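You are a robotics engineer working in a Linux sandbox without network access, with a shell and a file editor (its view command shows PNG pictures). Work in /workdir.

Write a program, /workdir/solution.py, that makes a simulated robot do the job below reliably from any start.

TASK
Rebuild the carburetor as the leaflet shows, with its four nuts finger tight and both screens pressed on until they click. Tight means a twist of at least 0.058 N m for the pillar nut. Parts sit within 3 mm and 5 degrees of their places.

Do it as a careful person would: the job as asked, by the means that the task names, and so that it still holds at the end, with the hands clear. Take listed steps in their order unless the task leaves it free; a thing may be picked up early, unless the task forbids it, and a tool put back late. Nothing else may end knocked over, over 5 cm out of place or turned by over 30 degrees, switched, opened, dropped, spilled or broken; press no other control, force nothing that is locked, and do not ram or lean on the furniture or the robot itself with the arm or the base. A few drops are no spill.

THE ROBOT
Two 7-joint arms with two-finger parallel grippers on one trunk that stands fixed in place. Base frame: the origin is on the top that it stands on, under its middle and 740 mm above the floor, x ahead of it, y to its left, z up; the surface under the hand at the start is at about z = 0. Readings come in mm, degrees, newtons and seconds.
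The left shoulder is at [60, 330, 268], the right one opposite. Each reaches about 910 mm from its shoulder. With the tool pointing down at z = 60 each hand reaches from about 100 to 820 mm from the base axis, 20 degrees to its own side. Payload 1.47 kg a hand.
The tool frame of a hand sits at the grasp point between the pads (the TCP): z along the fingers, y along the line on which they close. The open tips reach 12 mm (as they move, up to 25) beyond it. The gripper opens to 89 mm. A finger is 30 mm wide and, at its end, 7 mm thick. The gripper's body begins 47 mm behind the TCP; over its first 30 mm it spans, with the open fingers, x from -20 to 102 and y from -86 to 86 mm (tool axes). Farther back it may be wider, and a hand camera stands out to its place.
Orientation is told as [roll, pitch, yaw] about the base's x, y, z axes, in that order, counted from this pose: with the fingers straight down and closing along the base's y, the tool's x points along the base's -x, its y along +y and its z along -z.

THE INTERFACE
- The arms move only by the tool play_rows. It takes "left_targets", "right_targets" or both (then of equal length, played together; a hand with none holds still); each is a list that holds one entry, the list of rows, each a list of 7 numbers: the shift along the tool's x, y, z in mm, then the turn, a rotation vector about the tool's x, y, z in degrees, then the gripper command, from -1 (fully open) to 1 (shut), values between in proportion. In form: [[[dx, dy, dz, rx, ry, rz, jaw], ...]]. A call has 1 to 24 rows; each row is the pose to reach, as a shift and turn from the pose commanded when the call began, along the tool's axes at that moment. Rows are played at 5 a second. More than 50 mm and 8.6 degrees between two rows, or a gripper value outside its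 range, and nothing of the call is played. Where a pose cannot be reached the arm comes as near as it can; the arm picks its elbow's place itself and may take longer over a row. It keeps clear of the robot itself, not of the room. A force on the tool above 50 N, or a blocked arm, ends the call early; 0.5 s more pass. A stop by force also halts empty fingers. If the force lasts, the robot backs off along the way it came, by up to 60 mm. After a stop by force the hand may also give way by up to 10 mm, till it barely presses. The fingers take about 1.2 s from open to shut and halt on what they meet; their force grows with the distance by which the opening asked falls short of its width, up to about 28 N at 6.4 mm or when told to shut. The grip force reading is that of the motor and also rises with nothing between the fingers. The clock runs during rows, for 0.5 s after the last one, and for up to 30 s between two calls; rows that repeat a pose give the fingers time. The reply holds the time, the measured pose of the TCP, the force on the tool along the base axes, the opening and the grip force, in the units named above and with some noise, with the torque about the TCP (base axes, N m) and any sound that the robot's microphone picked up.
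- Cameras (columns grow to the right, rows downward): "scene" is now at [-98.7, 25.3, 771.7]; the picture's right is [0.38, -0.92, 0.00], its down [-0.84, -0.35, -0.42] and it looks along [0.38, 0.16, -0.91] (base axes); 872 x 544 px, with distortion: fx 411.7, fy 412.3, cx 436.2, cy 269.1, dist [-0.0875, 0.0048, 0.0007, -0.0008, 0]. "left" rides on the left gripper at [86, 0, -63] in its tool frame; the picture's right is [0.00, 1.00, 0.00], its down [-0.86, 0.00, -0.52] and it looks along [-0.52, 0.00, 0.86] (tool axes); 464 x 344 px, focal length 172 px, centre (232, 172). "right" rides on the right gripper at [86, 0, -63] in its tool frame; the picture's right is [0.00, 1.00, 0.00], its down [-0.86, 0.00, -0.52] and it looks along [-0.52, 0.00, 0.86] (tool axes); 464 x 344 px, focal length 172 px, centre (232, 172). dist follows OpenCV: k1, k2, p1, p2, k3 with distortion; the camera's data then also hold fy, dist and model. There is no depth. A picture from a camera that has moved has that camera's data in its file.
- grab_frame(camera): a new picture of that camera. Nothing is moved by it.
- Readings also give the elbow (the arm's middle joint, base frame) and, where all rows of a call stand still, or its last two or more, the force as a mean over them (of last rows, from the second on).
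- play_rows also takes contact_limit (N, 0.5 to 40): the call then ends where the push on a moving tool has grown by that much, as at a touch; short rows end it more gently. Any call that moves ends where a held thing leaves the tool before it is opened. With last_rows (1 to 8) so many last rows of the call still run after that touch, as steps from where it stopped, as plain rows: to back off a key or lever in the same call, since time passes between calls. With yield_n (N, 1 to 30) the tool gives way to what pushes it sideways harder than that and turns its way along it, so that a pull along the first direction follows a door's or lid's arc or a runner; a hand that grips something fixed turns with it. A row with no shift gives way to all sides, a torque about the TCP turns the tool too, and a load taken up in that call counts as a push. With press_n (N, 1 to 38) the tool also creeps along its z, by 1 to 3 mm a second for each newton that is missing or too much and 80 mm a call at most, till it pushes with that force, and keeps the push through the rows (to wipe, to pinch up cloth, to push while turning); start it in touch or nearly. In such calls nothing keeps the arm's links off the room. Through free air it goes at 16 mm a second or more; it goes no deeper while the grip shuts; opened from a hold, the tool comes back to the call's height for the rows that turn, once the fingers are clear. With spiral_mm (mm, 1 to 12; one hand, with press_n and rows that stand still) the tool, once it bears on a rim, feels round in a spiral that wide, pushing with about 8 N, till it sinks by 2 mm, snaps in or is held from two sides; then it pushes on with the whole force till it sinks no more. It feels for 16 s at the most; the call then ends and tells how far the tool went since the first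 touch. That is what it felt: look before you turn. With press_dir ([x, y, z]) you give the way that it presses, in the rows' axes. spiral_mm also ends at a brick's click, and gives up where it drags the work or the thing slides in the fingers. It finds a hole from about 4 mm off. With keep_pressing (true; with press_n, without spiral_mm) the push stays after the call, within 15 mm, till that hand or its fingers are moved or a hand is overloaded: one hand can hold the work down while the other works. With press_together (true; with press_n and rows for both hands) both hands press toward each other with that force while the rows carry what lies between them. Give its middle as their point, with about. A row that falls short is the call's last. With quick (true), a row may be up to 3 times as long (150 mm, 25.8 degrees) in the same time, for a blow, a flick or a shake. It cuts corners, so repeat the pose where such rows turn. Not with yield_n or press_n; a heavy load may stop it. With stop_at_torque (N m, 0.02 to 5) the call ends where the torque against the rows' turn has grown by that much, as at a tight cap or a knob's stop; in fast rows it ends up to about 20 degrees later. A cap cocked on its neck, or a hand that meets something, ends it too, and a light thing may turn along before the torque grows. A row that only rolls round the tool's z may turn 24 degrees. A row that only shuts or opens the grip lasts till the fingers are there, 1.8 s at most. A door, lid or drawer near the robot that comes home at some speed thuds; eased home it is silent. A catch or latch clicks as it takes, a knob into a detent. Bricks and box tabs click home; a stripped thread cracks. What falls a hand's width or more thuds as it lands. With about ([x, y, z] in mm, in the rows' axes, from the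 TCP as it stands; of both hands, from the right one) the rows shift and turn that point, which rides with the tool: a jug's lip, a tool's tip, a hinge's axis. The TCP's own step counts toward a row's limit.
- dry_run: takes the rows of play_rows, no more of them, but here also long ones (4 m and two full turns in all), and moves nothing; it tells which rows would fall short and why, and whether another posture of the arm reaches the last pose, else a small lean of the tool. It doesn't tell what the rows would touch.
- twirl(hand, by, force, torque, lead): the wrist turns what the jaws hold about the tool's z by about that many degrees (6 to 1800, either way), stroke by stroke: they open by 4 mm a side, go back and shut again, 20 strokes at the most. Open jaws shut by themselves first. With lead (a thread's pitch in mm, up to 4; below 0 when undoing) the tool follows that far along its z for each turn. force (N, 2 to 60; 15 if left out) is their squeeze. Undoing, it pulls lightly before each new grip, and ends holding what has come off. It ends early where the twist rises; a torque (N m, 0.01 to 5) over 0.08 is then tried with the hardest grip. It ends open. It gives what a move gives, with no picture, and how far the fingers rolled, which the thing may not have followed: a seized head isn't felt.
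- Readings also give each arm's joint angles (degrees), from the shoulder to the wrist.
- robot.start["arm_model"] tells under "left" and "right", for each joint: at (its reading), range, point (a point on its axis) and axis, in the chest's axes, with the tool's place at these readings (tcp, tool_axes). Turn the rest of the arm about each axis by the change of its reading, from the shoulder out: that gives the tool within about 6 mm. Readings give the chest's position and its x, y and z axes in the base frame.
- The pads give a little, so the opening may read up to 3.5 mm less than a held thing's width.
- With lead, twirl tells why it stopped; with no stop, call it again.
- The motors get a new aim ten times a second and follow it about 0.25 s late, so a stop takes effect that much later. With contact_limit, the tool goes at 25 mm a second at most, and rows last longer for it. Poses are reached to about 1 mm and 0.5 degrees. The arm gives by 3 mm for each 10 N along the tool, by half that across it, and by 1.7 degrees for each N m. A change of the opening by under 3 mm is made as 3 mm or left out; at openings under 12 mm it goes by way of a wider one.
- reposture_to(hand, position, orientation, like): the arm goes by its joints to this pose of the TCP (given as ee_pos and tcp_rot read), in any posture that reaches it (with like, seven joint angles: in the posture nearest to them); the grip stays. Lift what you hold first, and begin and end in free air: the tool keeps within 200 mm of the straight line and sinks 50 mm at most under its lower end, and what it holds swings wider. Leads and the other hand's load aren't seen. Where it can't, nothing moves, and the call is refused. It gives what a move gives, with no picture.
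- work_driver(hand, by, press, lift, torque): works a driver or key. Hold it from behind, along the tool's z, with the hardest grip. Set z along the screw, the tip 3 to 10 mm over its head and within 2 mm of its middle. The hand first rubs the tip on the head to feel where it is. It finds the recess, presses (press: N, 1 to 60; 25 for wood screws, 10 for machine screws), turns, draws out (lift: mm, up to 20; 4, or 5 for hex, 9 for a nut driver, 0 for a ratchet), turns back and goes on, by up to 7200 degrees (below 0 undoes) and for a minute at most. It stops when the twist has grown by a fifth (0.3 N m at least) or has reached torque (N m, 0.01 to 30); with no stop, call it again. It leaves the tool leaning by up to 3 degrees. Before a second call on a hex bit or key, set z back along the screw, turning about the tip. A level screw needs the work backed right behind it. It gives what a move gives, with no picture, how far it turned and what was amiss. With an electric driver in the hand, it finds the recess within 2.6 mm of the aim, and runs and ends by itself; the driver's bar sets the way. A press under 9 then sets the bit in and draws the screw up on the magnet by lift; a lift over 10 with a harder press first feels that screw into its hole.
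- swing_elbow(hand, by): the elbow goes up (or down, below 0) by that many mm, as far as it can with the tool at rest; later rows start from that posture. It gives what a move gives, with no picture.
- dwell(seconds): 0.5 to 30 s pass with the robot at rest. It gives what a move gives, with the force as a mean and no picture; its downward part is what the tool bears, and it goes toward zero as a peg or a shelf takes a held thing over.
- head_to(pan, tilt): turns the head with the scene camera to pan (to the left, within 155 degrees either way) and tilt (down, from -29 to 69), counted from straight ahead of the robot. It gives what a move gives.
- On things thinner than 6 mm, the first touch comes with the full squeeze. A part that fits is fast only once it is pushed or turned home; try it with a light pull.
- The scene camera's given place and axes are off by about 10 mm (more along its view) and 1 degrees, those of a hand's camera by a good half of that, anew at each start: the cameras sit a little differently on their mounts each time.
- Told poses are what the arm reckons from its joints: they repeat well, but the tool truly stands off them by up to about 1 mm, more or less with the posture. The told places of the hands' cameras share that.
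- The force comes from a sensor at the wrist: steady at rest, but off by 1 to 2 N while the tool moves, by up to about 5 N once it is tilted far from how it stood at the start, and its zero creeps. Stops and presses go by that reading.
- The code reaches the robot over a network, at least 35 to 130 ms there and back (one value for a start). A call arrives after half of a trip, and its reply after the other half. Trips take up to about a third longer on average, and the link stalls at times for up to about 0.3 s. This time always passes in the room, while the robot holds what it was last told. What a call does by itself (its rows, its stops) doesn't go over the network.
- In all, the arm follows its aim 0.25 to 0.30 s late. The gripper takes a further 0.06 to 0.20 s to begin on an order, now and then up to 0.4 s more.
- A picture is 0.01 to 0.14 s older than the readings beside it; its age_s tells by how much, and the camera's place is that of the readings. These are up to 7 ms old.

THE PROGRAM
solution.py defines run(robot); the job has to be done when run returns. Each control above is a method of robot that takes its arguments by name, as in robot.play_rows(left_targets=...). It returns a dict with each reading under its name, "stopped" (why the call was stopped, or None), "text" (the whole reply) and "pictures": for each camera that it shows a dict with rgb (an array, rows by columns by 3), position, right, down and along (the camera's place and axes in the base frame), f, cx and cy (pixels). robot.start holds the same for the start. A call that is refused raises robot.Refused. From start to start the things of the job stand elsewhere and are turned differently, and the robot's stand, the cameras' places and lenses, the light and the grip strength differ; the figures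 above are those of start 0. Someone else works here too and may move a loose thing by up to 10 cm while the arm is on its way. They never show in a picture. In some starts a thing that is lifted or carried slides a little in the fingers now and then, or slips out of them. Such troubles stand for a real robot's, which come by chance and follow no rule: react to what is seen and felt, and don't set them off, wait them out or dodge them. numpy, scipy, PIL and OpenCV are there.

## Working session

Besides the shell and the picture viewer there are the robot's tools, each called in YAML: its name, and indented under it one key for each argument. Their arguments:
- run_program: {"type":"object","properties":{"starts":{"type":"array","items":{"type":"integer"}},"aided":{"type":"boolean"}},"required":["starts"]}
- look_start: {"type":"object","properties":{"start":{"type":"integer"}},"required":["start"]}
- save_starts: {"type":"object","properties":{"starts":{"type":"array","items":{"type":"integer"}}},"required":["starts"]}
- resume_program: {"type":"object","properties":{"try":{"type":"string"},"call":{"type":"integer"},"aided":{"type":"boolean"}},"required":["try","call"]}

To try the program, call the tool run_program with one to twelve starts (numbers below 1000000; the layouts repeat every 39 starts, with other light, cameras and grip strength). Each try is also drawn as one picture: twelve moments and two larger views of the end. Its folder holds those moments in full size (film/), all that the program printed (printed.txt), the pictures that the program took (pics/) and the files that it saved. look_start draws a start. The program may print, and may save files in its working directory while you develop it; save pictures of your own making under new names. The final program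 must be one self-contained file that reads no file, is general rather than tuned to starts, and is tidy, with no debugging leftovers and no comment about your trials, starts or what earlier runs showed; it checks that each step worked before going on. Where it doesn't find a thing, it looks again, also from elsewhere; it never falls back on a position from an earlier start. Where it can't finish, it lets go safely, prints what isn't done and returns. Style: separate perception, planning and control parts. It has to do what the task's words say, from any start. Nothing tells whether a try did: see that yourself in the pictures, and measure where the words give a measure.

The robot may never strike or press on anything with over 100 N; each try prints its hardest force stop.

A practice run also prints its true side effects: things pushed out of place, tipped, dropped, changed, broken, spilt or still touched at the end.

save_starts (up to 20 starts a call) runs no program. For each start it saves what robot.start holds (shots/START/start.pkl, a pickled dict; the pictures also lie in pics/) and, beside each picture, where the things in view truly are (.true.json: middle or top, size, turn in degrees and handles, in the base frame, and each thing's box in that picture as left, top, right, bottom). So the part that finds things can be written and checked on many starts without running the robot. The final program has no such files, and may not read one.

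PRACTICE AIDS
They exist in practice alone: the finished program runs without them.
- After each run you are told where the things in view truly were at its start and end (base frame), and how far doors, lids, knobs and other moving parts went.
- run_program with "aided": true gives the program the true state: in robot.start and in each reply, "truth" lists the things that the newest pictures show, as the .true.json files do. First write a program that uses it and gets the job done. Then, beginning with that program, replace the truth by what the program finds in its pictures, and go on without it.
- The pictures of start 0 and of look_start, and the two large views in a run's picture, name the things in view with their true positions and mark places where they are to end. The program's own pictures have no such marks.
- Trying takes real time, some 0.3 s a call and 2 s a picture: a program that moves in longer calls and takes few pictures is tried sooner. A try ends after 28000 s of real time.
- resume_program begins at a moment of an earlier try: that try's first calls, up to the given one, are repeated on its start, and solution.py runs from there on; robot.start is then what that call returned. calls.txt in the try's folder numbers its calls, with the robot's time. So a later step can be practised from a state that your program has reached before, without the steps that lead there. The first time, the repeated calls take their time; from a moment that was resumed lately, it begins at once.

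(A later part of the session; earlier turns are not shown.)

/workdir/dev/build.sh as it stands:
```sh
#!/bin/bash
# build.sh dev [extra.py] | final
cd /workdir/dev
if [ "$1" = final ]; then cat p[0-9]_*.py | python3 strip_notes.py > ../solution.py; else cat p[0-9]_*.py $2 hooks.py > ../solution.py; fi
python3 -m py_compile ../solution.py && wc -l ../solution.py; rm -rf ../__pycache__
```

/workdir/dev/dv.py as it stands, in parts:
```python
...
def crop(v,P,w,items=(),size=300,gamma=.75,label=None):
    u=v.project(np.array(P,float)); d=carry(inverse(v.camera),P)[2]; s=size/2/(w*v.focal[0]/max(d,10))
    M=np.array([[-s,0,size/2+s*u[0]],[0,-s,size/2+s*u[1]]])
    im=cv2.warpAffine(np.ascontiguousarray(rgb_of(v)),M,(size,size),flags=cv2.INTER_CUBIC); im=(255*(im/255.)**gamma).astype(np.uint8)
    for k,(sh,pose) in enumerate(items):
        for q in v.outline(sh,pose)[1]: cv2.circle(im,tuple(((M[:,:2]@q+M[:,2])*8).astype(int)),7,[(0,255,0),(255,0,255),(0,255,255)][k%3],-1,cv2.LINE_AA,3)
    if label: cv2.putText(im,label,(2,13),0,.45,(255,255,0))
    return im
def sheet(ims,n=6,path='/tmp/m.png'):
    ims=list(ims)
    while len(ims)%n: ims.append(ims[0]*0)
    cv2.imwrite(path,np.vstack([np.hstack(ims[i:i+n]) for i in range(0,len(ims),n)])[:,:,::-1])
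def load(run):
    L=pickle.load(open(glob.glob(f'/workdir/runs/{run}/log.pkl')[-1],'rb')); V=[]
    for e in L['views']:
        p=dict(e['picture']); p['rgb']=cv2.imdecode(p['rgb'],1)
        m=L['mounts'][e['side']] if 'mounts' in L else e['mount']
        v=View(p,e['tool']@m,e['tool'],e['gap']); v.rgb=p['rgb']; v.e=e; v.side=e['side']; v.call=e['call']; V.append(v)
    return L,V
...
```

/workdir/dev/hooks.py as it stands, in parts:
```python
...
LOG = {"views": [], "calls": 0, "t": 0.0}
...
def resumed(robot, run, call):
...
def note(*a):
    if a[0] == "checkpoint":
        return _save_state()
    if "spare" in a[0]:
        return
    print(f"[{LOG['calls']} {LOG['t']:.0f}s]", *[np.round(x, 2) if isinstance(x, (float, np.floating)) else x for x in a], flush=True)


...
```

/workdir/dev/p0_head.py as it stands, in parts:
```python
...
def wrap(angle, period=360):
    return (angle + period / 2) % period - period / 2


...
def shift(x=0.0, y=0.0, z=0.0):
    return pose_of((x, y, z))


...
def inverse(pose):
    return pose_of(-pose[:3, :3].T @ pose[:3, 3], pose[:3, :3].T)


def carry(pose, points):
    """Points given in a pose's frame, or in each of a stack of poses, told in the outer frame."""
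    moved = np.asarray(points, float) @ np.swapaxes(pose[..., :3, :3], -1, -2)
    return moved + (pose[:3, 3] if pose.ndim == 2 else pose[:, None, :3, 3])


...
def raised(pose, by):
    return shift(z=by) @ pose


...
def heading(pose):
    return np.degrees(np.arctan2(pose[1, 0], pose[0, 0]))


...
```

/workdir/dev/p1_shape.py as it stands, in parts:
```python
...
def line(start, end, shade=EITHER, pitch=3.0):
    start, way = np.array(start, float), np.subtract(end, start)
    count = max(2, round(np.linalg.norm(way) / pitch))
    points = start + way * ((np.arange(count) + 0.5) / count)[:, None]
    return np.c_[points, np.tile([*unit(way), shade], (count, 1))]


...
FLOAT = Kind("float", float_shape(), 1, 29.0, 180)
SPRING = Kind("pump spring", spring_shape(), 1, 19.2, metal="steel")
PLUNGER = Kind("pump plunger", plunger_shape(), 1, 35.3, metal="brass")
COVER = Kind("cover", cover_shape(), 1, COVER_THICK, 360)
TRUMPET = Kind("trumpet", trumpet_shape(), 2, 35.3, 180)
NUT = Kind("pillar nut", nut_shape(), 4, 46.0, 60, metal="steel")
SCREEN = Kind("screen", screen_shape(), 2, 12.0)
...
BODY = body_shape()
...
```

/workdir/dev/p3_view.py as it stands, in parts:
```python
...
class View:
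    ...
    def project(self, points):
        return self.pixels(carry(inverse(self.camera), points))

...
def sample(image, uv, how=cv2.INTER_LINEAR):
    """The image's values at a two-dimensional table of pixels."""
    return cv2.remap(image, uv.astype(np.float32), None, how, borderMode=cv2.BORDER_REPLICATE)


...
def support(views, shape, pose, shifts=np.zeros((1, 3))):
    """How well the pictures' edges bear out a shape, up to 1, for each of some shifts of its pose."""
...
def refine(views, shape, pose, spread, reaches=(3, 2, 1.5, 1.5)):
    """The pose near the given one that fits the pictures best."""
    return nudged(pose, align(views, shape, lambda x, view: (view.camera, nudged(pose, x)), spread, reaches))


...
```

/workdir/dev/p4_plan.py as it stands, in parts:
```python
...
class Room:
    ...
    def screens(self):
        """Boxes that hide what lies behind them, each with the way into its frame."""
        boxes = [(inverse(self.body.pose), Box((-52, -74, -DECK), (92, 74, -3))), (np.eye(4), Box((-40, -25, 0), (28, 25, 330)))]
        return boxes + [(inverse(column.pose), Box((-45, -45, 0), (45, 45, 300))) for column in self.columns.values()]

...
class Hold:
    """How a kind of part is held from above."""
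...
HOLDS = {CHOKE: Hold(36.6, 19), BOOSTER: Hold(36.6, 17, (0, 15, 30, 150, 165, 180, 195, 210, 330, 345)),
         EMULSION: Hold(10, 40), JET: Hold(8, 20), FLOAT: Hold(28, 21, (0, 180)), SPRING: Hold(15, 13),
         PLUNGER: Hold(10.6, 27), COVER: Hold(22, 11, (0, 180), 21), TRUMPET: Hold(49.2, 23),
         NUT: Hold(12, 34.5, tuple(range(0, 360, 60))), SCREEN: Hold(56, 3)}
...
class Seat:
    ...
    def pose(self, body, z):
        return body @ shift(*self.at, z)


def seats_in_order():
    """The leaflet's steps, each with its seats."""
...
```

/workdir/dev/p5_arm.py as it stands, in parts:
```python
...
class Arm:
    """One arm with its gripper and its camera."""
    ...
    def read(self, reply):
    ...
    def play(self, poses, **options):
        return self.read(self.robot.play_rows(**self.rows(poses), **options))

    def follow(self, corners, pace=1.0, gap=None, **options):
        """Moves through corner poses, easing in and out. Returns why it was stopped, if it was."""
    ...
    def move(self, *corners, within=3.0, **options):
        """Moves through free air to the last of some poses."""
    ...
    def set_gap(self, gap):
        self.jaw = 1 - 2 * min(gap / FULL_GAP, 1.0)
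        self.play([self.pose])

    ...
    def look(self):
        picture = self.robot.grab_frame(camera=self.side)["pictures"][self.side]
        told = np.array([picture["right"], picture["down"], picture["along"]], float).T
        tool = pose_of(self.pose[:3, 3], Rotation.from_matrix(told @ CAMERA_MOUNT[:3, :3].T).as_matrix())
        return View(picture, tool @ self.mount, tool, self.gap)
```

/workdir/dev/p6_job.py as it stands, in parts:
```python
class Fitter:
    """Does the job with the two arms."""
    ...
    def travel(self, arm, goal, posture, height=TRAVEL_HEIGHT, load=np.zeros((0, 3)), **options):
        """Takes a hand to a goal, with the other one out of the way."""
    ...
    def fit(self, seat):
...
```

```bash
cd /workdir/dev
cat > /tmp/a.py <<'E'
exec(open('dv.py').read())
L,V=load('010_start4'); W=[v for v in V if v.call>64]
print([(v.call,v.e['tag']) for v in W[:8]],len(W))
ims=[]
for i in (0,2,4,6,8):
    for v in W[6*i+1:6*i+6]:
        P=carry(v.tool,(0,0,42 if v.gap<45 or True else 60)); ims.append(crop(v,P,60,size=264,label=str(v.call)))
sheet(ims,5)
E
python3 - < /tmp/a.py
```

```text
[(66, 'pick'), (68, 'pick'), (73, 'pick'), (75, 'place'), (78, 'place'), (84, 'place'), (88, 'pick'), (90, 'pick')] 51
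```

View /tmp/m.png

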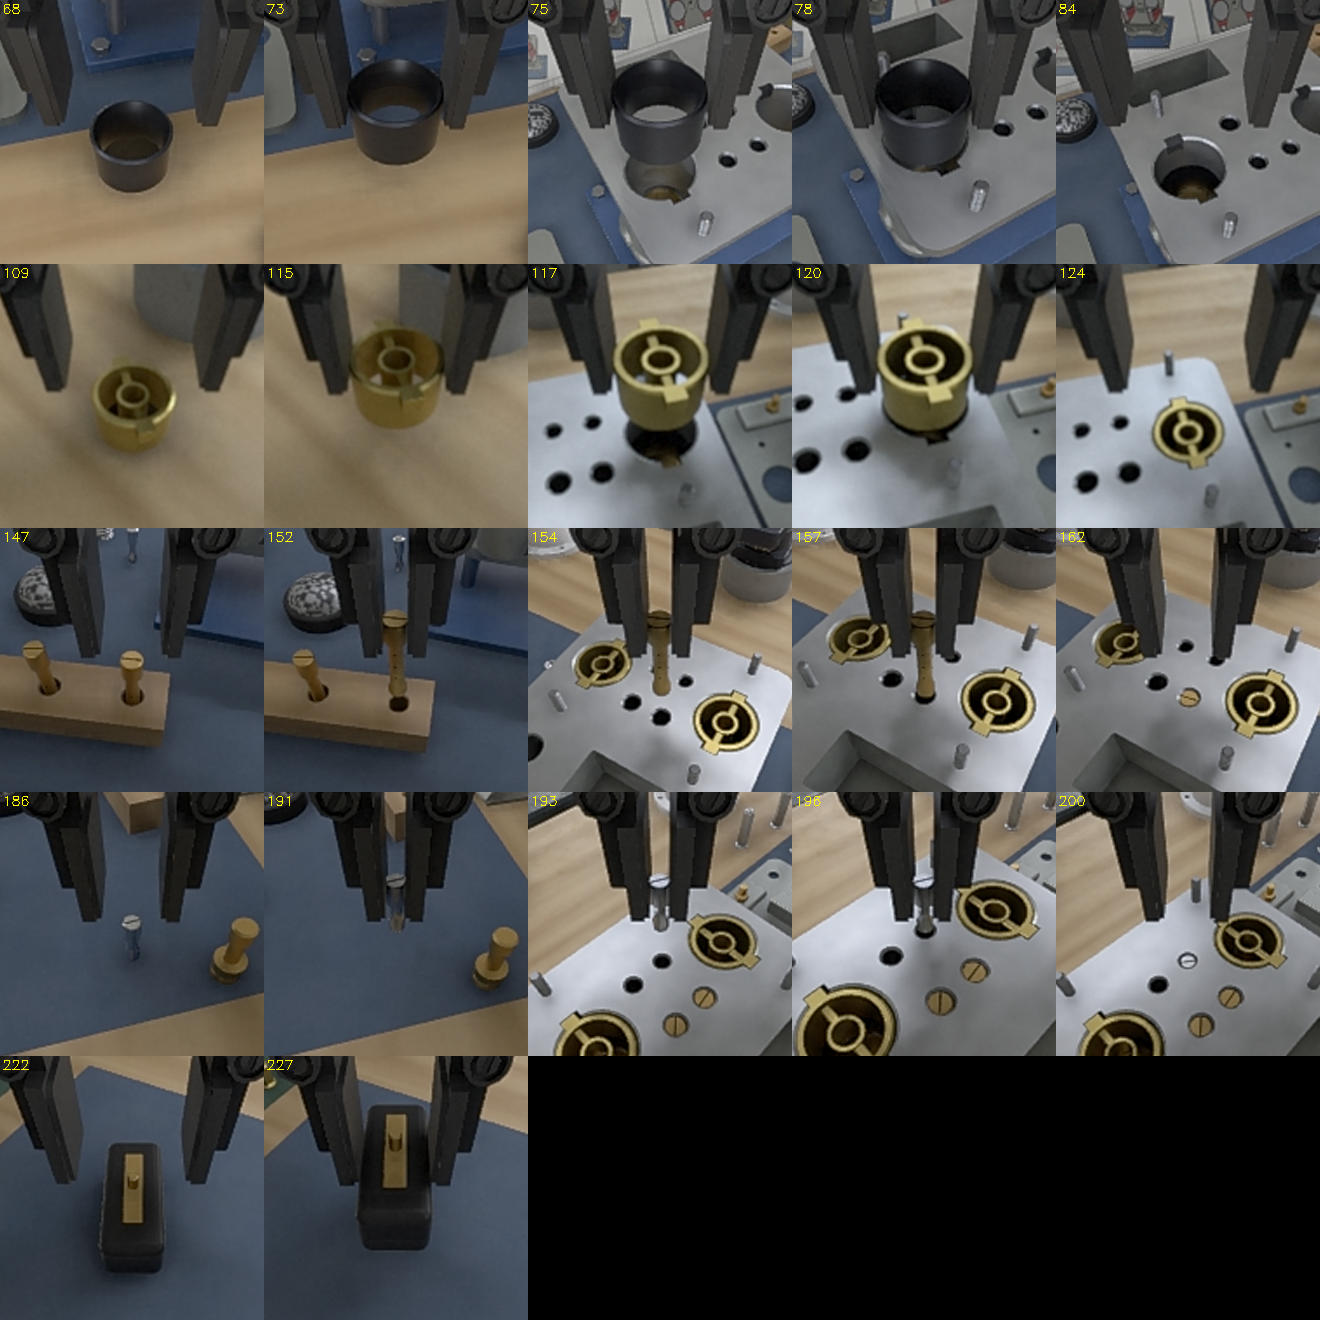

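```bash
cd /workdir/dev; cat > /tmp/x1.py <<'E'
def short(reply):
    return " | ".join(l for l in reply["text"].split("\n") if not l.startswith(("left_", "right_", "t:", "chest", "head")))[:420]


def place2(self, arm, part, held, plan, seat):
    kind, hold = part.kind, HOLDS[part.kind]

    def aim(body, z):
        return body @ inverse(self.room.body.pose) @ raised(plan.goal, z - seat.left_at) @ inverse(held)

    body = self.room.body.pose
    high = {COVER: 35, TRUMPET: 32, NUT: 48, SCREEN: 66}.get(kind, 28)
    if kind is COVER:
        self.travel(arm, aim(body, high) @ shift(-95), plan.goal_posture)
    else:
        self.travel(arm, aim(body, high), plan.goal_posture)
    view = self.look(arm)
    if kind is COVER:
        view.screens.append((inverse(view.tool @ held), COVER.shape.solids[0]))
    ref = COVER.shape if kind in (TRUMPET, NUT, SCREEN) else BODY
    body = refine([view], ref, body, (1.5, 1.5, 0.5, 0, 0, 0.5))
    sup = support([view], ref, body)[0]
    if kind is COVER:
        view.screens.pop()
    seen = refine([view], kind.shape, view.tool @ held, (1, 1, 0.3, 0, 0, 2 * bool(kind.period)), (2, 1.5))
    note(" hover", body[:3, 3] - self.room.body.pose[:3, 3], wrap(heading(body) - heading(self.room.body.pose)), sup,
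         "held", (inverse(view.tool) @ seen)[:3, 3] - held[:3, 3], wrap(heading(seen) - heading(view.tool @ held)), support([view], kind.shape, seen)[0], arm.gap, arm.force)
    if kind in (COVER, TRUMPET, FLOAT):
        held = inverse(view.tool) @ seen
    if kind is COVER:
        arm.move(aim(body, high))
    arm.move(aim(body, seat.enters + (8 if seat.enters else 3)), within=0.4)
    self.look(arm)
    stopped = arm.follow([aim(body, seat.left_at - 3 * bool(seat.enters))], pace=0.04, contact_limit=4)
    foot = inverse(body) @ arm.pose @ held
    note(" lowered", bool(stopped), foot[:3, 3] - [*seat.at, 0], arm.force, short(LOG["reply"]))
    if stopped and foot[2, 3] > seat.left_at + 3 and kind not in (PLUNGER, SPRING, NUT, SCREEN):
        self.look(arm)
        reply = arm.play([arm.pose] * 2, press_n=8, spiral_mm=3)
        foot = inverse(body) @ arm.pose @ held
        note(" spiral", foot[:3, 3] - [*seat.at, 0], arm.force, short(reply))
    if kind is NUT:
        for _ in range(6):
            reply = arm.read(self.robot.twirl(hand=arm.side, by=720, force=15, torque=0.1, lead=1.0))
            foot = inverse(body) @ arm.pose @ held
            note(" twirl", foot[:3, 3] - [*seat.at, 0], arm.gap, arm.force, arm.posture[6], short(reply))
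            self.look(arm)
            if reply["stopped"]:
                break
    if kind is SCREEN:
        for n in (10, 18, 28):
            reply = arm.play([arm.pose] * 8, press_n=n)
            foot = inverse(body) @ arm.pose @ held
            note(" press", n, foot[:3, 3] - [*seat.at, 0], arm.gap, arm.force, short(reply))
            if "click" in reply["text"]:
                break
    arm.set_gap(hold.width + 9)
    arm.move(raised(arm.pose, 45), pace=0.5)
    self.look(arm)
    part.pose = raised(plan.goal, -40 * (seat.left_at < 0))
    self.room.things.append(part)


Fitter.place = place2


def run(robot):
    f = resumed(robot, "010_start4", 218)
    for seat in [seat for step in seats_in_order() for seat in step][8:]:
        note("checkpoint")
        try:
            f.fit(seat)
        except Setback as e:
            note("SETBACK", e, f.working.pose[:3, 3], short(LOG["reply"]))
            f.working.move(raised(f.working.pose, 60))
E
./build.sh dev /tmp/x1.py
```

```text
1578 ../solution.py
```

resume_program:
  try: "010_start4"
  call: 218

```text
start 4: the program ran to its end; ended at 799 s after 169 calls; force stops 0; side effects: carb screen is still touched; picture: runs/011_start4/film.png
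truly, at the start (base frame, mm): choke tube middle [182.0, 100.0, 13.0], turned 1.0 degrees; choke tube middle [210.0, -162.0, 13.0], turned 136.0 degrees; booster venturi middle [111.0, 36.0, 12.0], turned 149.0 degrees; booster venturi middle [506.0, -262.0, 12.0], turned -79.0 degrees; emulsion tube middle [458.0, -54.0, 28.0], turned -83.0 degrees; emulsion tube middle [464.0, -100.0, 28.0], turned -74.0 degrees; idle jet middle [310.0, -96.0, 14.0], turned -57.0 degrees; idle jet middle [436.0, -313.0, 14.0], turned -175.0 degrees; fuel float middle [322.0, -248.0, 17.0], turned 28.0 degrees; pump spring middle [277.0, -132.0, 10.0], turned -139.0 degrees; pump plunger middle [479.0, -334.0, 18.0], turned -97.0 degrees; carburetor cover middle [295.0, 224.0, 17.0], turned 91.0 degrees; air trumpet middle [572.0, 331.0, 18.0], turned 176.0 degrees; air trumpet middle [385.0, 422.0, 18.0], turned 39.0 degrees; pillar nut middle [184.0, 362.0, 25.0], turned -11.0 degrees; pillar nut middle [176.0, 293.0, 25.0], turned -13.0 degrees
truly, at the end (base frame, mm): booster venturi middle [305.0, 70.0, 105.0], turned 90.0 degrees; booster venturi middle [305.0, -21.0, 105.0], turned -90.0 degrees; fuel float middle [351.0, -97.0, 17.0], turned -128.0 degrees; pump plunger middle [377.0, -20.0, 112.0], turned -22.0 degrees; carburetor cover middle [325.0, 26.0, 135.0], turned -90.0 degrees; air trumpet middle [305.0, -19.0, 142.0], turned 90.0 degrees; air trumpet middle [306.0, 70.0, 142.0], turned -89.0 degrees; pillar nut middle [176.0, 293.0, 25.0], turned -13.0 degrees; pillar nut middle [425.0, 52.0, 25.0], turned -25.0 degrees; pillar nut middle [347.0, 70.0, 153.0], turned 78.0 degrees; gauze screen middle [379.0, 213.0, 366.0], turned -75.0 degrees; gauze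 screen middle [375.0, -140.0, 12.0], turned -4.0 degrees; cylinder head middle [320.0, -695.0, 59.0], turned -90.0 degrees; exhaust bucket middle [250.0, -523.0, 11.0], turned 90.0 degrees; intake bucket middle [310.0, -523.0, 11.0], turned 90.0 degrees; camshaft rest middle [365.0, -917.0, 17.0], turned 0.0 degrees
8 [-0.1 -0.3  0.1] -93.4 fingers rolled: 720.0 | strokes: 5
[355 731s]  twirl [-1.86 -0.42  7.23] 18.8 [-0.1  0.4  0. ] -101.6 fingers rolled: 1.0 | strokes: 2 | stopped: the twist at the wrist rose to the torque asked for
[359 734s] PLAN pillar nut [184.15 363.33] left 3.83 [  27.  -21.  -31.  168.  160.  -32. -147.] [  27.   32.   36.   86.  161.  -68. -114.]
[360 737s] SETBACK the left arm fell short of its aim [218.2 301.1 250.3] left hand out of reach, approached as far as the arm can: row 8 (row 8: the arm would meet the robot's body; short by 20.0 mm and 2.0 degrees) | left joints allow a turn about the tool's z of: [30.0, 0.0]
[361 739s] PLAN pillar nut [184.15 363.33] left 3.74 [  27.  -21.  -31.  168.  160.  -32. -147.] [ -17.   16.   80.  119.  161.  -59. -108.]
[362 742s] SETBACK the left arm fell short of its aim [183.8 363.8 247.5] left hand out of reach, approached as far as the arm can: row 4 (row 4: the arm would meet the robot's body; short by 34.0 mm and 0.0 degrees) | left joints allow a turn about the tool's z of: [10.0, 0.0]
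[363 743s] PLAN pillar nut [184.15 363.33] left 3.83 [  27.  -21.  -31.  168.  160.  -32. -147.] [  28.   23.   42.  101.  163.  -63. -105.]
[364 746s] SETBACK the left arm fell short of its aim [183.4 363.2 222.4] left hand out of reach, approached as far as the arm can: row 4 (row 4: the arm would meet the robot's body; short by 20.0 mm and 0.0 degrees) | left joints allow a turn about the tool's z of: [0.0, -40.0]
[365 747s] PLAN screen [491.57 129.67] left 1.77 [ 13.  46.  20.  87. 162. -50.  39.] [ -5.  18.  63. 113. 161. -59.  36.]
[370 758s]  seen [-0.27  0.97 -0.19] 0.83 [-0.2   0.82 -0.3 ] 0.79 0.0 [  1.  48.  40.  89. 145. -56.  52.]
[374 764s]  gripped 39.6 [0.  0.1 0.2] [ 0.17  0.21 -0.3 ]
[374 764s] SETBACK the screen isn't between the fingers [491.2 130.7  25.7] left joints allow a turn about the tool's z of: [250.0, -140.0]
[375 765s] PLAN screen [ 375.98 -140.19] left 1.81 [ 55.  34.   2. 105.  -1.  41.  87.] [ 45.  -5.  10. 131.   1.  54.  84.]
[376 771s] REFUSED reposture_to it found no way there; nothing moved
[378 778s] REFUSED reposture_to it found no way there; nothing moved
[380 787s] REFUSED reposture_to it found no way there; nothing moved
[382 797s] REFUSED reposture_to it found no way there; nothing moved
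[382 797s] SETBACK the left wrist can't be turned over [378.8 213.6 320.3] left joints allow a turn about the tool's z of: [80.0, -300.0]
[383 799s] real 844.79 cpu 11.68 wall 02:32:58
```

```bash
cd /workdir; head -50 runs/011_start4/printed.txt | sed 's/left joints allow a turn about the tool.s z of: [^|]*|//; s/right joints allow a turn about the tool.s z of: [^|]*|//; s/the force on the tool changed by as much as was asked; the commanded pose now lies on the row.s line, as far along as the tool got/TOUCH/' | grep -v "seen\|gripped" | cut -c1-260
```

```text
[218 0s] PLAN float [ 322.64 -247.87] right 3.06 [ 16. -14.   2. 168.   1.  26. -12.] [ 46.  10.   4. 119.  -1.  51.  51.]
[229 376s] SETBACK the right arm was stopped: stopped in row 9 (right hand): the held thing left the tool; the commanded pose is now the measured one [350.6 -87.9 250.2]  stopped in row 9 (right hand): the held thing left the tool; the commanded pose is now th
[230 378s] PLAN pump spring [ 277.87 -131.68] right 2.67 [  41.   -9.    1.  165.    0.   24. -138.] [  26.    1.   19.  130.   -1.   49. -135.]
[242 397s]  hover [ 0.19 -0.19  0.21] 0.04 0.87 held [-0.22  0.16 -0.05] 0.0 0.41 15.2 [ 0.5 -0.3  0.6]
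[246 402s]  lowered False [ -0.17   0.12 -11.3 ] [0.4 0.  0.2] right joints allow a turn about the tool's z of: [310.0, -30.0]
[249 405s] PLAN pump plunger [ 479.56 -334.32] right 2.92 [  -3.    9.    3.  139.   -1.   32. -105.] [  26.    1.   19.  130.   -1.   49. -135.]
[260 421s]  hover [ 0.63 -0.15 -0.26] 0.03 0.86 held [-0.23 -0.3  -0.  ] 0.0 0.48 10.8 [ 0.4 -0.1  0.3]
[264 429s]  lowered True [  0.31   0.58 -24.04] [ 0.4 -0.5  1.3]  stopped in row 18 (right hand): TOUCH
[267 431s] PLAN cover [316.85 224.21] right 1.05 [  67.   39.   -1.   95.    0.   46. -114.] [ -0.   1.  54. 129.  -1.  50.  54.]
[279 450s]  hover [ 0.07 -0.2   0.08] -0.07 0.81 held [ 0.02 -0.14 -0.08] -0.62 0.84 22.0 [ 0.   0.2 -2.6]
[284 458s]  lowered True [ 0.18  0.52 -0.27] [ 0.  -0.2 -2.1]  stopped in row 18 (right hand): TOUCH
[287 461s] PLAN trumpet [384.8  423.17] left 1.82 [ -3.  -3. -13. 156.  -1.  26.  54.] [ 42. -18.   5. 145.   2.  53. -15.]
[301 487s]  hover [0.93 1.33 0.05] 0.13 0.64 held [-0.41 -0.09 -0.01] -2.65 0.82 48.0 [-0.2  0.2 -0.4]
[305 492s]  lowered True [-0.25 -0.39 16.07] [-0.2 -0.4  0.7]  stopped in row 9 (left hand): TOUCH
[307 496s]  spiral [-0.22 -0.7   5.97] [-0.7  0.2  0.6]  the left tool went since the first touch: [0.0, 0.5, -9.9] | stopped in row 2 (left hand): it sank and bears again, or is held from two sides; the commanded pose is now the measured one
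[310 499s] PLAN trumpet [572.62 332.57] left 0.33 [  5.  24.  -6. 119.   4.  38. 144.] [ 43.  -4.  12. 131.   1.  53. 114.]
[322 522s]  hover [ 1.    0.91 -0.12] 0.32 0.45 held [ 0.12 -0.21  0.19] 1.46 0.84 48.0 [-0.1 -0.1 -0.4]
[326 526s]  lowered True [-0.31  0.03 15.03] [-0.6 -0.4 -0.6]  stopped in row 9 (left hand): TOUCH
[328 538s]  spiral [0.21 1.46 4.83] [-0.1 -0.4  1. ]  the left tool went since the first touch: [0.1, 2.0, -1.8] | stopped in row 2 (left hand): it sank and bears again, or is held from two sides; the commanded pose is now the measured one
[331 541s] PLAN pillar nut [235.77 333.9 ] left 3.88 [  57.  -13.  -50.  159.  161.  -31. -126.] [   2.   21.   51.  105.  161.  -62. -120.]
[344 568s]  hover [1.62 1.57 0.18] -0.11 0.45 held [0.5  0.33 0.03] 0.05 0.52 12.4 [-0.2 -0.3  0. ]
[348 572s]  lowered True [-0.91 -0.63 15.82] [-2.4 -0.8  0.8]  stopped in row 9 (left hand): TOUCH
[349 622s]  twirl [-1.11 -0.62 13.32] 18.8 [-0.4  0.1 -0.3] -95.9 fingers rolled: 720.0 | strokes: 5
[351 671s]  twirl [-1.95 -0.49 10.33] 18.8 [-0.2 -0.1 -0.4] -93.5 fingers rolled: 720.0 | strokes: 5
[353 719s]  twirl [-1.72 -0.16  7.33] 18.8 [-0.1 -0.3  0.1] -93.4 fingers rolled: 720.0 | strokes: 5
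[355 731s]  twirl [-1.86 -0.42  7.23] 18.8 [-0.1  0.4  0. ] -101.6 fingers rolled: 1.0 | strokes: 2 | stopped: the twist at the wrist rose to the torque asked for
[359 734s] PLAN pillar nut [184.15 363.33] left 3.83 [  27.  -21.  -31.  168.  160.  -32. -147.] [  27.   32.   36.   86.  161.  -68. -114.]
[360 737s] SETBACK the left arm fell short of its aim [218.2 301.1 250.3] left hand out of reach, approached as far as the arm can: row 8 (row 8: the arm would meet the robot's body; short by 20.0 mm and 2.0 degrees) | left joints allow a turn about the tool's
[361 739s] PLAN pillar nut [184.15 363.33] left 3.74 [  27.  -21.  -31.  168.  160.  -32. -147.] [ -17.   16.   80.  119.  161.  -59. -108.]
[362 742s] SETBACK the left arm fell short of its aim [183.8 363.8 247.5] left hand out of reach, approached as far as the arm can: row 4 (row 4: the arm would meet the robot's body; short by 34.0 mm and 0.0 degrees) | left joints allow a turn about the tool's
[363 743s] PLAN pillar nut [184.15 363.33] left 3.83 [  27.  -21.  -31.  168.  160.  -32. -147.] [  28.   23.   42.  101.  163.  -63. -105.]
[364 746s] SETBACK the left arm fell short of its aim [183.4 363.2 222.4] left hand out of reach, approached as far as the arm can: row 4 (row 4: the arm would meet the robot's body; short by 20.0 mm and 0.0 degrees) | left joints allow a turn about the tool's
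[365 747s] PLAN screen [491.57 129.67] left 1.77 [ 13.  46.  20.  87. 162. -50.  39.] [ -5.  18.  63. 113. 161. -59.  36.]
[374 764s] SETBACK the screen isn't between the fingers [491.2 130.7  25.7] left joints allow a turn about the tool's z of: [250.0, -140.0]
```

```bash
cd /workdir/dev; cat > /tmp/a.py <<'E'
exec(open('dv.py').read())
L,V=load('011_start4')
print([(v.call,v.e['tag'][:3]) for v in V])
ims=[]
for v in V:
    if v.e['tag']=='place2' or v.call>366:
        P=carry(v.tool,(0,0,48)); ims.append(crop(v,P,85,size=264,label=str(v.call)))
sheet(ims[:25],5)
E
python3 - < /tmp/a.py
```

```text
[(220, 'pic'), (222, 'pic'), (228, 'pic'), (233, 'pic'), (235, 'pic'), (240, 'pic'), (242, 'pla'), (245, 'pla'), (249, 'pla'), (251, 'pic'), (253, 'pic'), (258, 'pic'), (260, 'pla'), (263, 'pla'), (267, 'pla'), (269, 'pic'), (271, 'pic'), (276, 'pic'), (279, 'pla'), (283, 'pla'), (287, 'pla'), (290, 'pic'), (292, 'pic'), (298, 'pic'), (301, 'pla'), (304, 'pla'), (306, 'pla'), (310, 'pla'), (313, 'pic'), (315, 'pic'), (320, 'pic'), (322, 'pla'), (325, 'pla'), (327, 'pla'), (331, 'pla'), (335, 'pic'), (337, 'pic'), (342, 'pic'), (344, 'pla'), (347, 'pla'), (350, 'pla'), (352, 'pla'), (354, 'pla'), (356, 'pla'), (359, 'pla'), (368, 'pic'), (370, 'pic')]
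```

View /tmp/m.png

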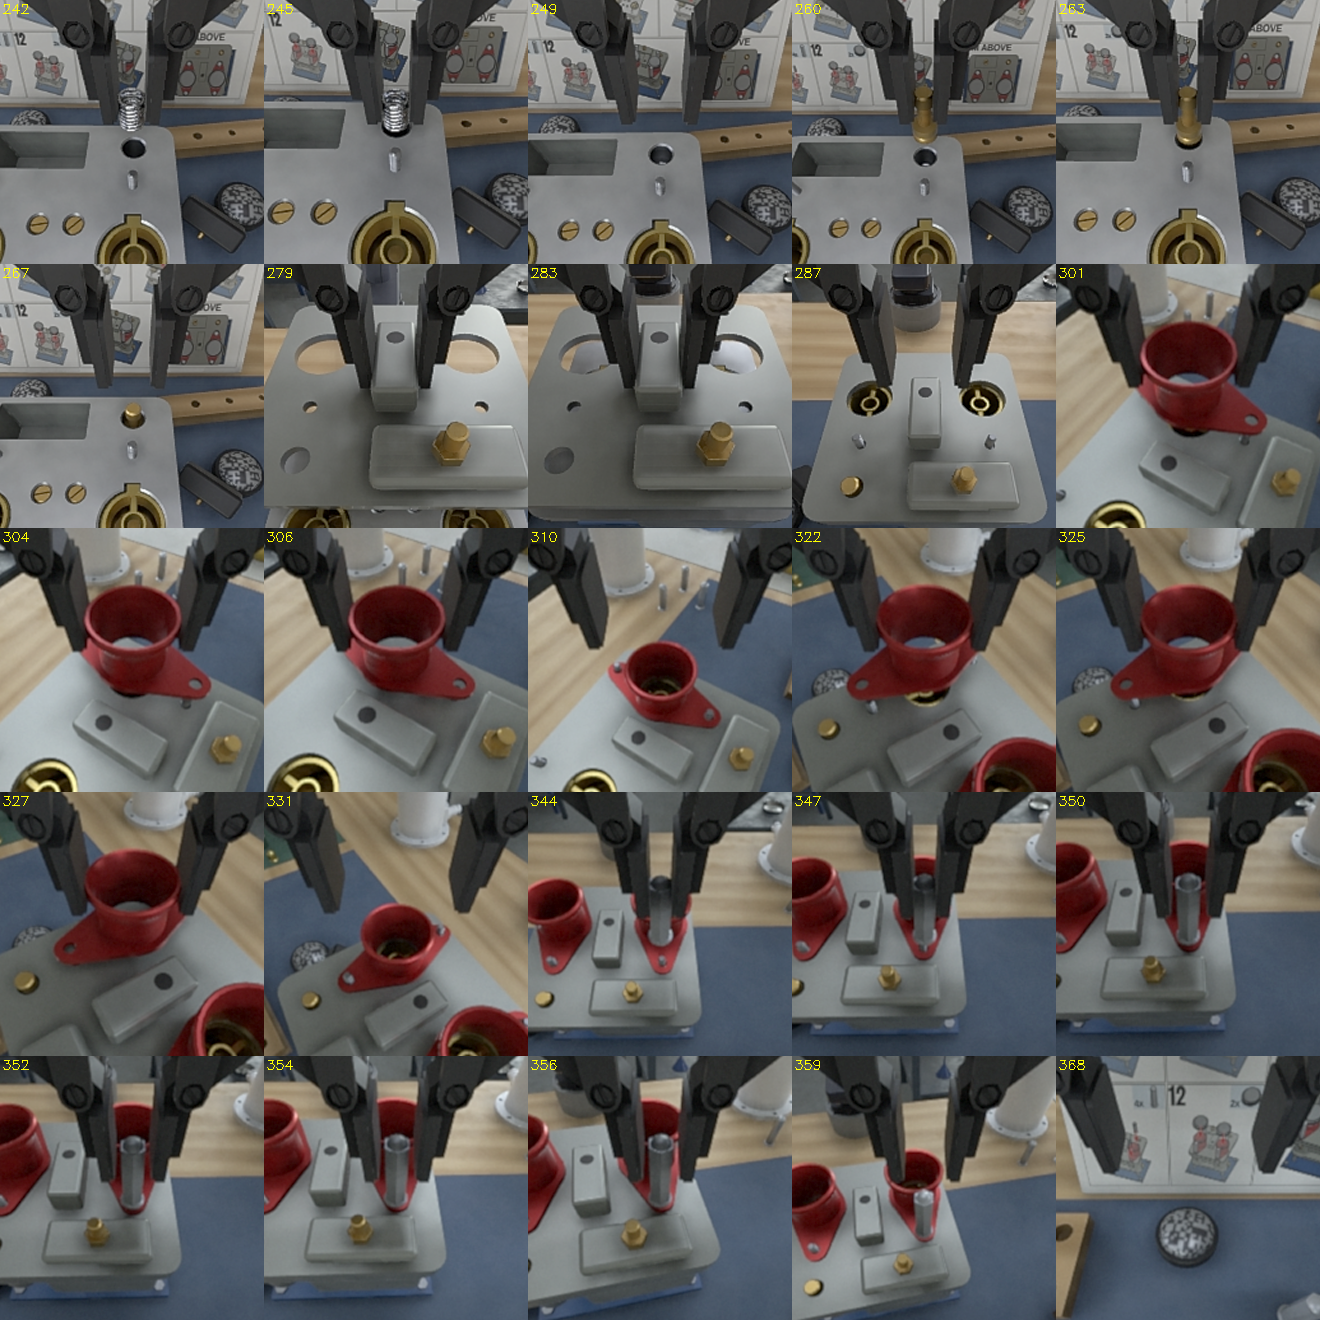

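```bash
cd /workdir
ls runs/011_start4/film; cd dev; python3 - <<'E'
exec(open('dv.py').read())
L,V=load('011_start4')
v=V[-1]; a=crop(v,carry(v.tool,(0,0,48)),60,size=420)
fs=sorted(glob.glob('/workdir/runs/011_start4/film/*'))
im=cv2.imread('/workdir/runs/011_start4/film.png')[600:1000]
im=cv2.resize(im,None,fx=1.05,fy=1.05)
cv2.imwrite('/tmp/m.png',np.hstack([a[:,:,::-1],im]))
E
```

```text
00_0s.png
01_25s.png
02_65s.png
03_89s.png
04_127s.png
05_174s.png
06_244s.png
07_303s.png
08_376s.png
09_470s.png
10_719s.png
11_799s.png
```

View /tmp/m.png

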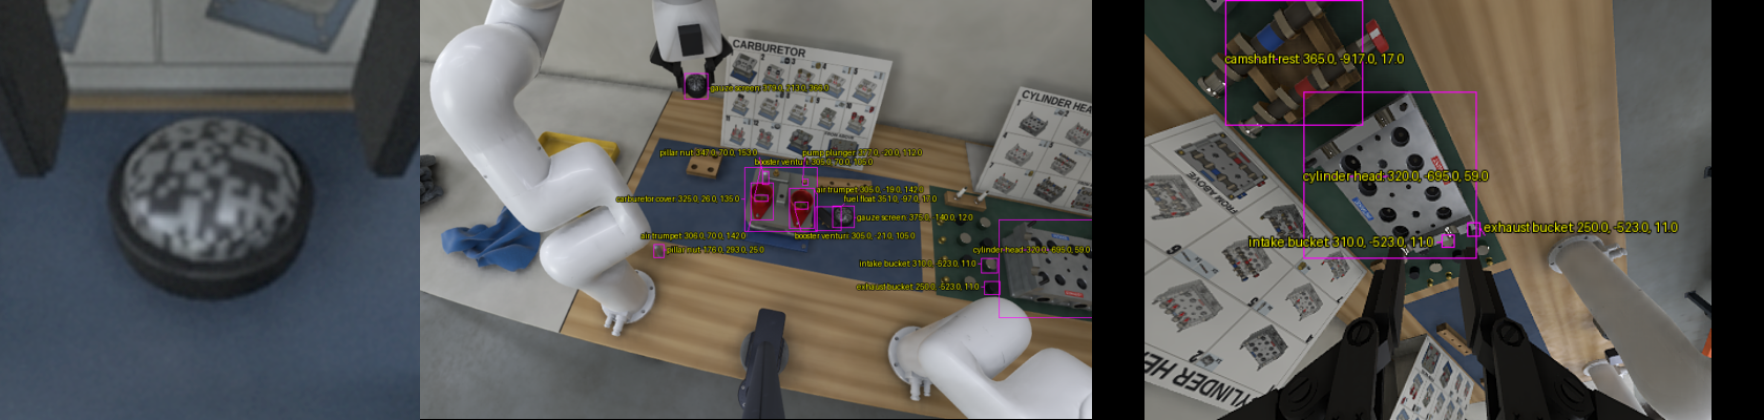

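```bash
cd /workdir/dev; ls ../runs/011_start4 | tr '\n' ' '; sed -n '363,366p' ../runs/011_start4/calls.txt; python3 - <<'E'
p=open('/tmp/x1.py').read()
p=p[:p.index('def run(robot)')]
p=p.replace('''    return " | ".join(l for l in reply["text"].split("\\n") if not l.startswith(("left_", "right_", "t:", "chest", "head")))[:420]''','''    return " | ".join(l for l in reply["text"].split("\\n") if not l.startswith(("left_", "right_", "t:", "chest", "head", "left joints", "right joints")))[:160]''')
p=p.replace("for n in (10, 18, 28):","for n in (8, 14, 20, 28):").replace('''            if "click" in reply["text"]:
                break''','''            self.look(arm)
            if "click" in reply["text"]:
                break''')
p+='''
_set = Arm.set_gap
def set_gap(self, gap):
    if gap:
        return _set(self, gap)
    for g in (60, 56.5, 53, 50):
        _set(self, g)
        self.play([self.pose] * 2)
        note("  closing", g, self.gap, LOG["reply"][self.side + "_gripper_force"], self.force)
        self.look()
        if LOG["reply"][self.side + "_gripper_force"] > 6:
            break
Arm.set_gap = set_gap
HOLDS[SCREEN] = Hold(56, 2.5)


def run(robot):
    f = resumed(robot, "011_start4", 364)
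    f.hands = f.arms[:1]
    for seat in seats_in_order()[-1][:1]:
        try:
            f.fit(seat)
        except Setback as e:
            note("SETBACK", e, f.working.pose[:3, 3], short(LOG["reply"]))
'''
open('/tmp/x2.py','w').write(p)
E
./build.sh dev /tmp/x2.py
```

```text
calls.txt film film.png log.pkl pics printed.txt solution.py state_218.pkl state_230.pkl state_249.pkl state_267.pkl state_287.pkl state_310.pkl state_331.pkl state_359.pkl state_361.pkl state_363.pkl state_365.pkl state_375.pkl 363 743.2 s play_rows
364 745.5 s play_rows
365 747.1 s play_rows
366 752.3 s play_rows
1594 ../solution.py
```

resume_program:
  try: "011_start4"
  call: 364

```text
start 4: the program ran to its end; ended at 593 s after 0 calls; force stops 2, the hardest at 75 N; side effects: none; picture: runs/012_start4/film.png
truly, at the start (base frame, mm): choke tube middle [182.0, 100.0, 13.0], turned 1.0 degrees; choke tube middle [210.0, -162.0, 13.0], turned 136.0 degrees; booster venturi middle [111.0, 36.0, 12.0], turned 149.0 degrees; booster venturi middle [506.0, -262.0, 12.0], turned -79.0 degrees; emulsion tube middle [458.0, -54.0, 28.0], turned -83.0 degrees; emulsion tube middle [464.0, -100.0, 28.0], turned -74.0 degrees; idle jet middle [310.0, -96.0, 14.0], turned -57.0 degrees; idle jet middle [436.0, -313.0, 14.0], turned -175.0 degrees; fuel float middle [322.0, -248.0, 17.0], turned 28.0 degrees; pump spring middle [277.0, -132.0, 10.0], turned -139.0 degrees; pump plunger middle [479.0, -334.0, 18.0], turned -97.0 degrees; carburetor cover middle [295.0, 224.0, 17.0], turned 91.0 degrees; air trumpet middle [572.0, 331.0, 18.0], turned 176.0 degrees; air trumpet middle [385.0, 422.0, 18.0], turned 39.0 degrees; pillar nut middle [184.0, 362.0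, 25.0], turned -11.0 degrees; pillar nut middle [176.0, 293.0, 25.0], turned -13.0 degrees
truly, at the end (base frame, mm): choke tube middle [304.0, -21.0, 80.0], turned 148.0 degrees; booster venturi middle [305.0, 70.0, 105.0], turned 90.0 degrees; booster venturi middle [305.0, -21.0, 105.0], turned -90.0 degrees; fuel float middle [372.0, -2.0, 133.0], turned -11.0 degrees; pump spring middle [277.0, -132.0, 10.0], turned -139.0 degrees; carburetor cover middle [295.0, 224.0, 17.0], turned 91.0 degrees; air trumpet middle [572.0, 331.0, 18.0], turned 176.0 degrees; air trumpet middle [305.0, 69.0, 136.0], turned -90.0 degrees; pillar nut middle [184.0, 362.0, 25.0], turned -11.0 degrees; pillar nut middle [176.0, 293.0, 25.0], turned -13.0 degrees; pillar nut middle [425.0, 52.0, 25.0], turned -25.0 degrees; pillar nut middle [338.0, 201.0, 12.0], turned -67.0 degrees; gauze screen middle [490.0, 129.0, 12.0], turned 79.0 degrees; gauze screen middle [375.0, -140.0, 12.0], turned -4.0 degrees; leaflet middle [636.0, 25.0, 133.0], turned -90.0 degrees; nut block middle [465.0, 260.0, 8.0], turned -90.0 degrees
Traceback (most recent call last):
  File "solution.py", line 1585, in run
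    _run(_Spy(robot))
    ~~~~^^^^^^^^^^^^^
  File "solution.py", line 1478, in run
    f = resumed(robot, "011_start4", 364)
  File "solution.py", line 1523, in resumed
    f.__dict__.update(U(open(f"/workdir/runs/{run}/state_{call}.pkl", "rb")).load(), robot=robot, views=[])
                        ~~~~^^^^^^^^^^^^^^^^^^^^^^^^^^^^^^^^^^^^^^^^^^^^^^^
FileNotFoundError: [Errno 2] No such file or directory: '/workdir/runs/011_start4/state_364.pkl'

[0 0s] real 0.0 cpu 0.63 wall 02:42:40
```

```bash
cd /workdir/dev; cat > /tmp/a.py <<'E'
exec(open('dv.py').read())
L,V=load('011_start4'); C={v.call:v for v in V}
b=refine([C[267],C[249]],BODY,L['body'],(1.5,1.5,.5,0,0,.5)); print(b[:3,3],heading(b))
ims=[]
for call,z in ((287,6),(267,0)):
    v=C[call]; s=4.0
    xs=np.arange(-62,103,1/s); ys=np.arange(-84,84,1/s)
    X,Y=np.meshgrid(xs,ys); P=carry(b,np.stack([X,Y,X*0+z],-1))
    im=sample(v.rgb,v.project(P),cv2.INTER_CUBIC).copy(); im=(255*(im/255.)**.8).astype(np.uint8)
    sh=COVER.shape if z else BODY
    for e in sh.edges:
        if abs(e[2]-z)<1.5: cv2.circle(im,(int((e[0]+62)*s),int((e[1]+84)*s)),1,(0,255,0),-1)
    for t in range(-60,100,10): cv2.line(im,(int((t+62)*s),0),(int((t+62)*s),12 if t%50 else 25),(255,255,0)); cv2.line(im,(0,int((t+84)*s)),(12 if t%50 else 25,int((t+84)*s)),(255,255,0))
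    ims.append(im)
sheet(ims,2)
E
python3 - < /tmp/a.py
```

```text
[305.68  24.78 118.04] -0.1300425640341199
```

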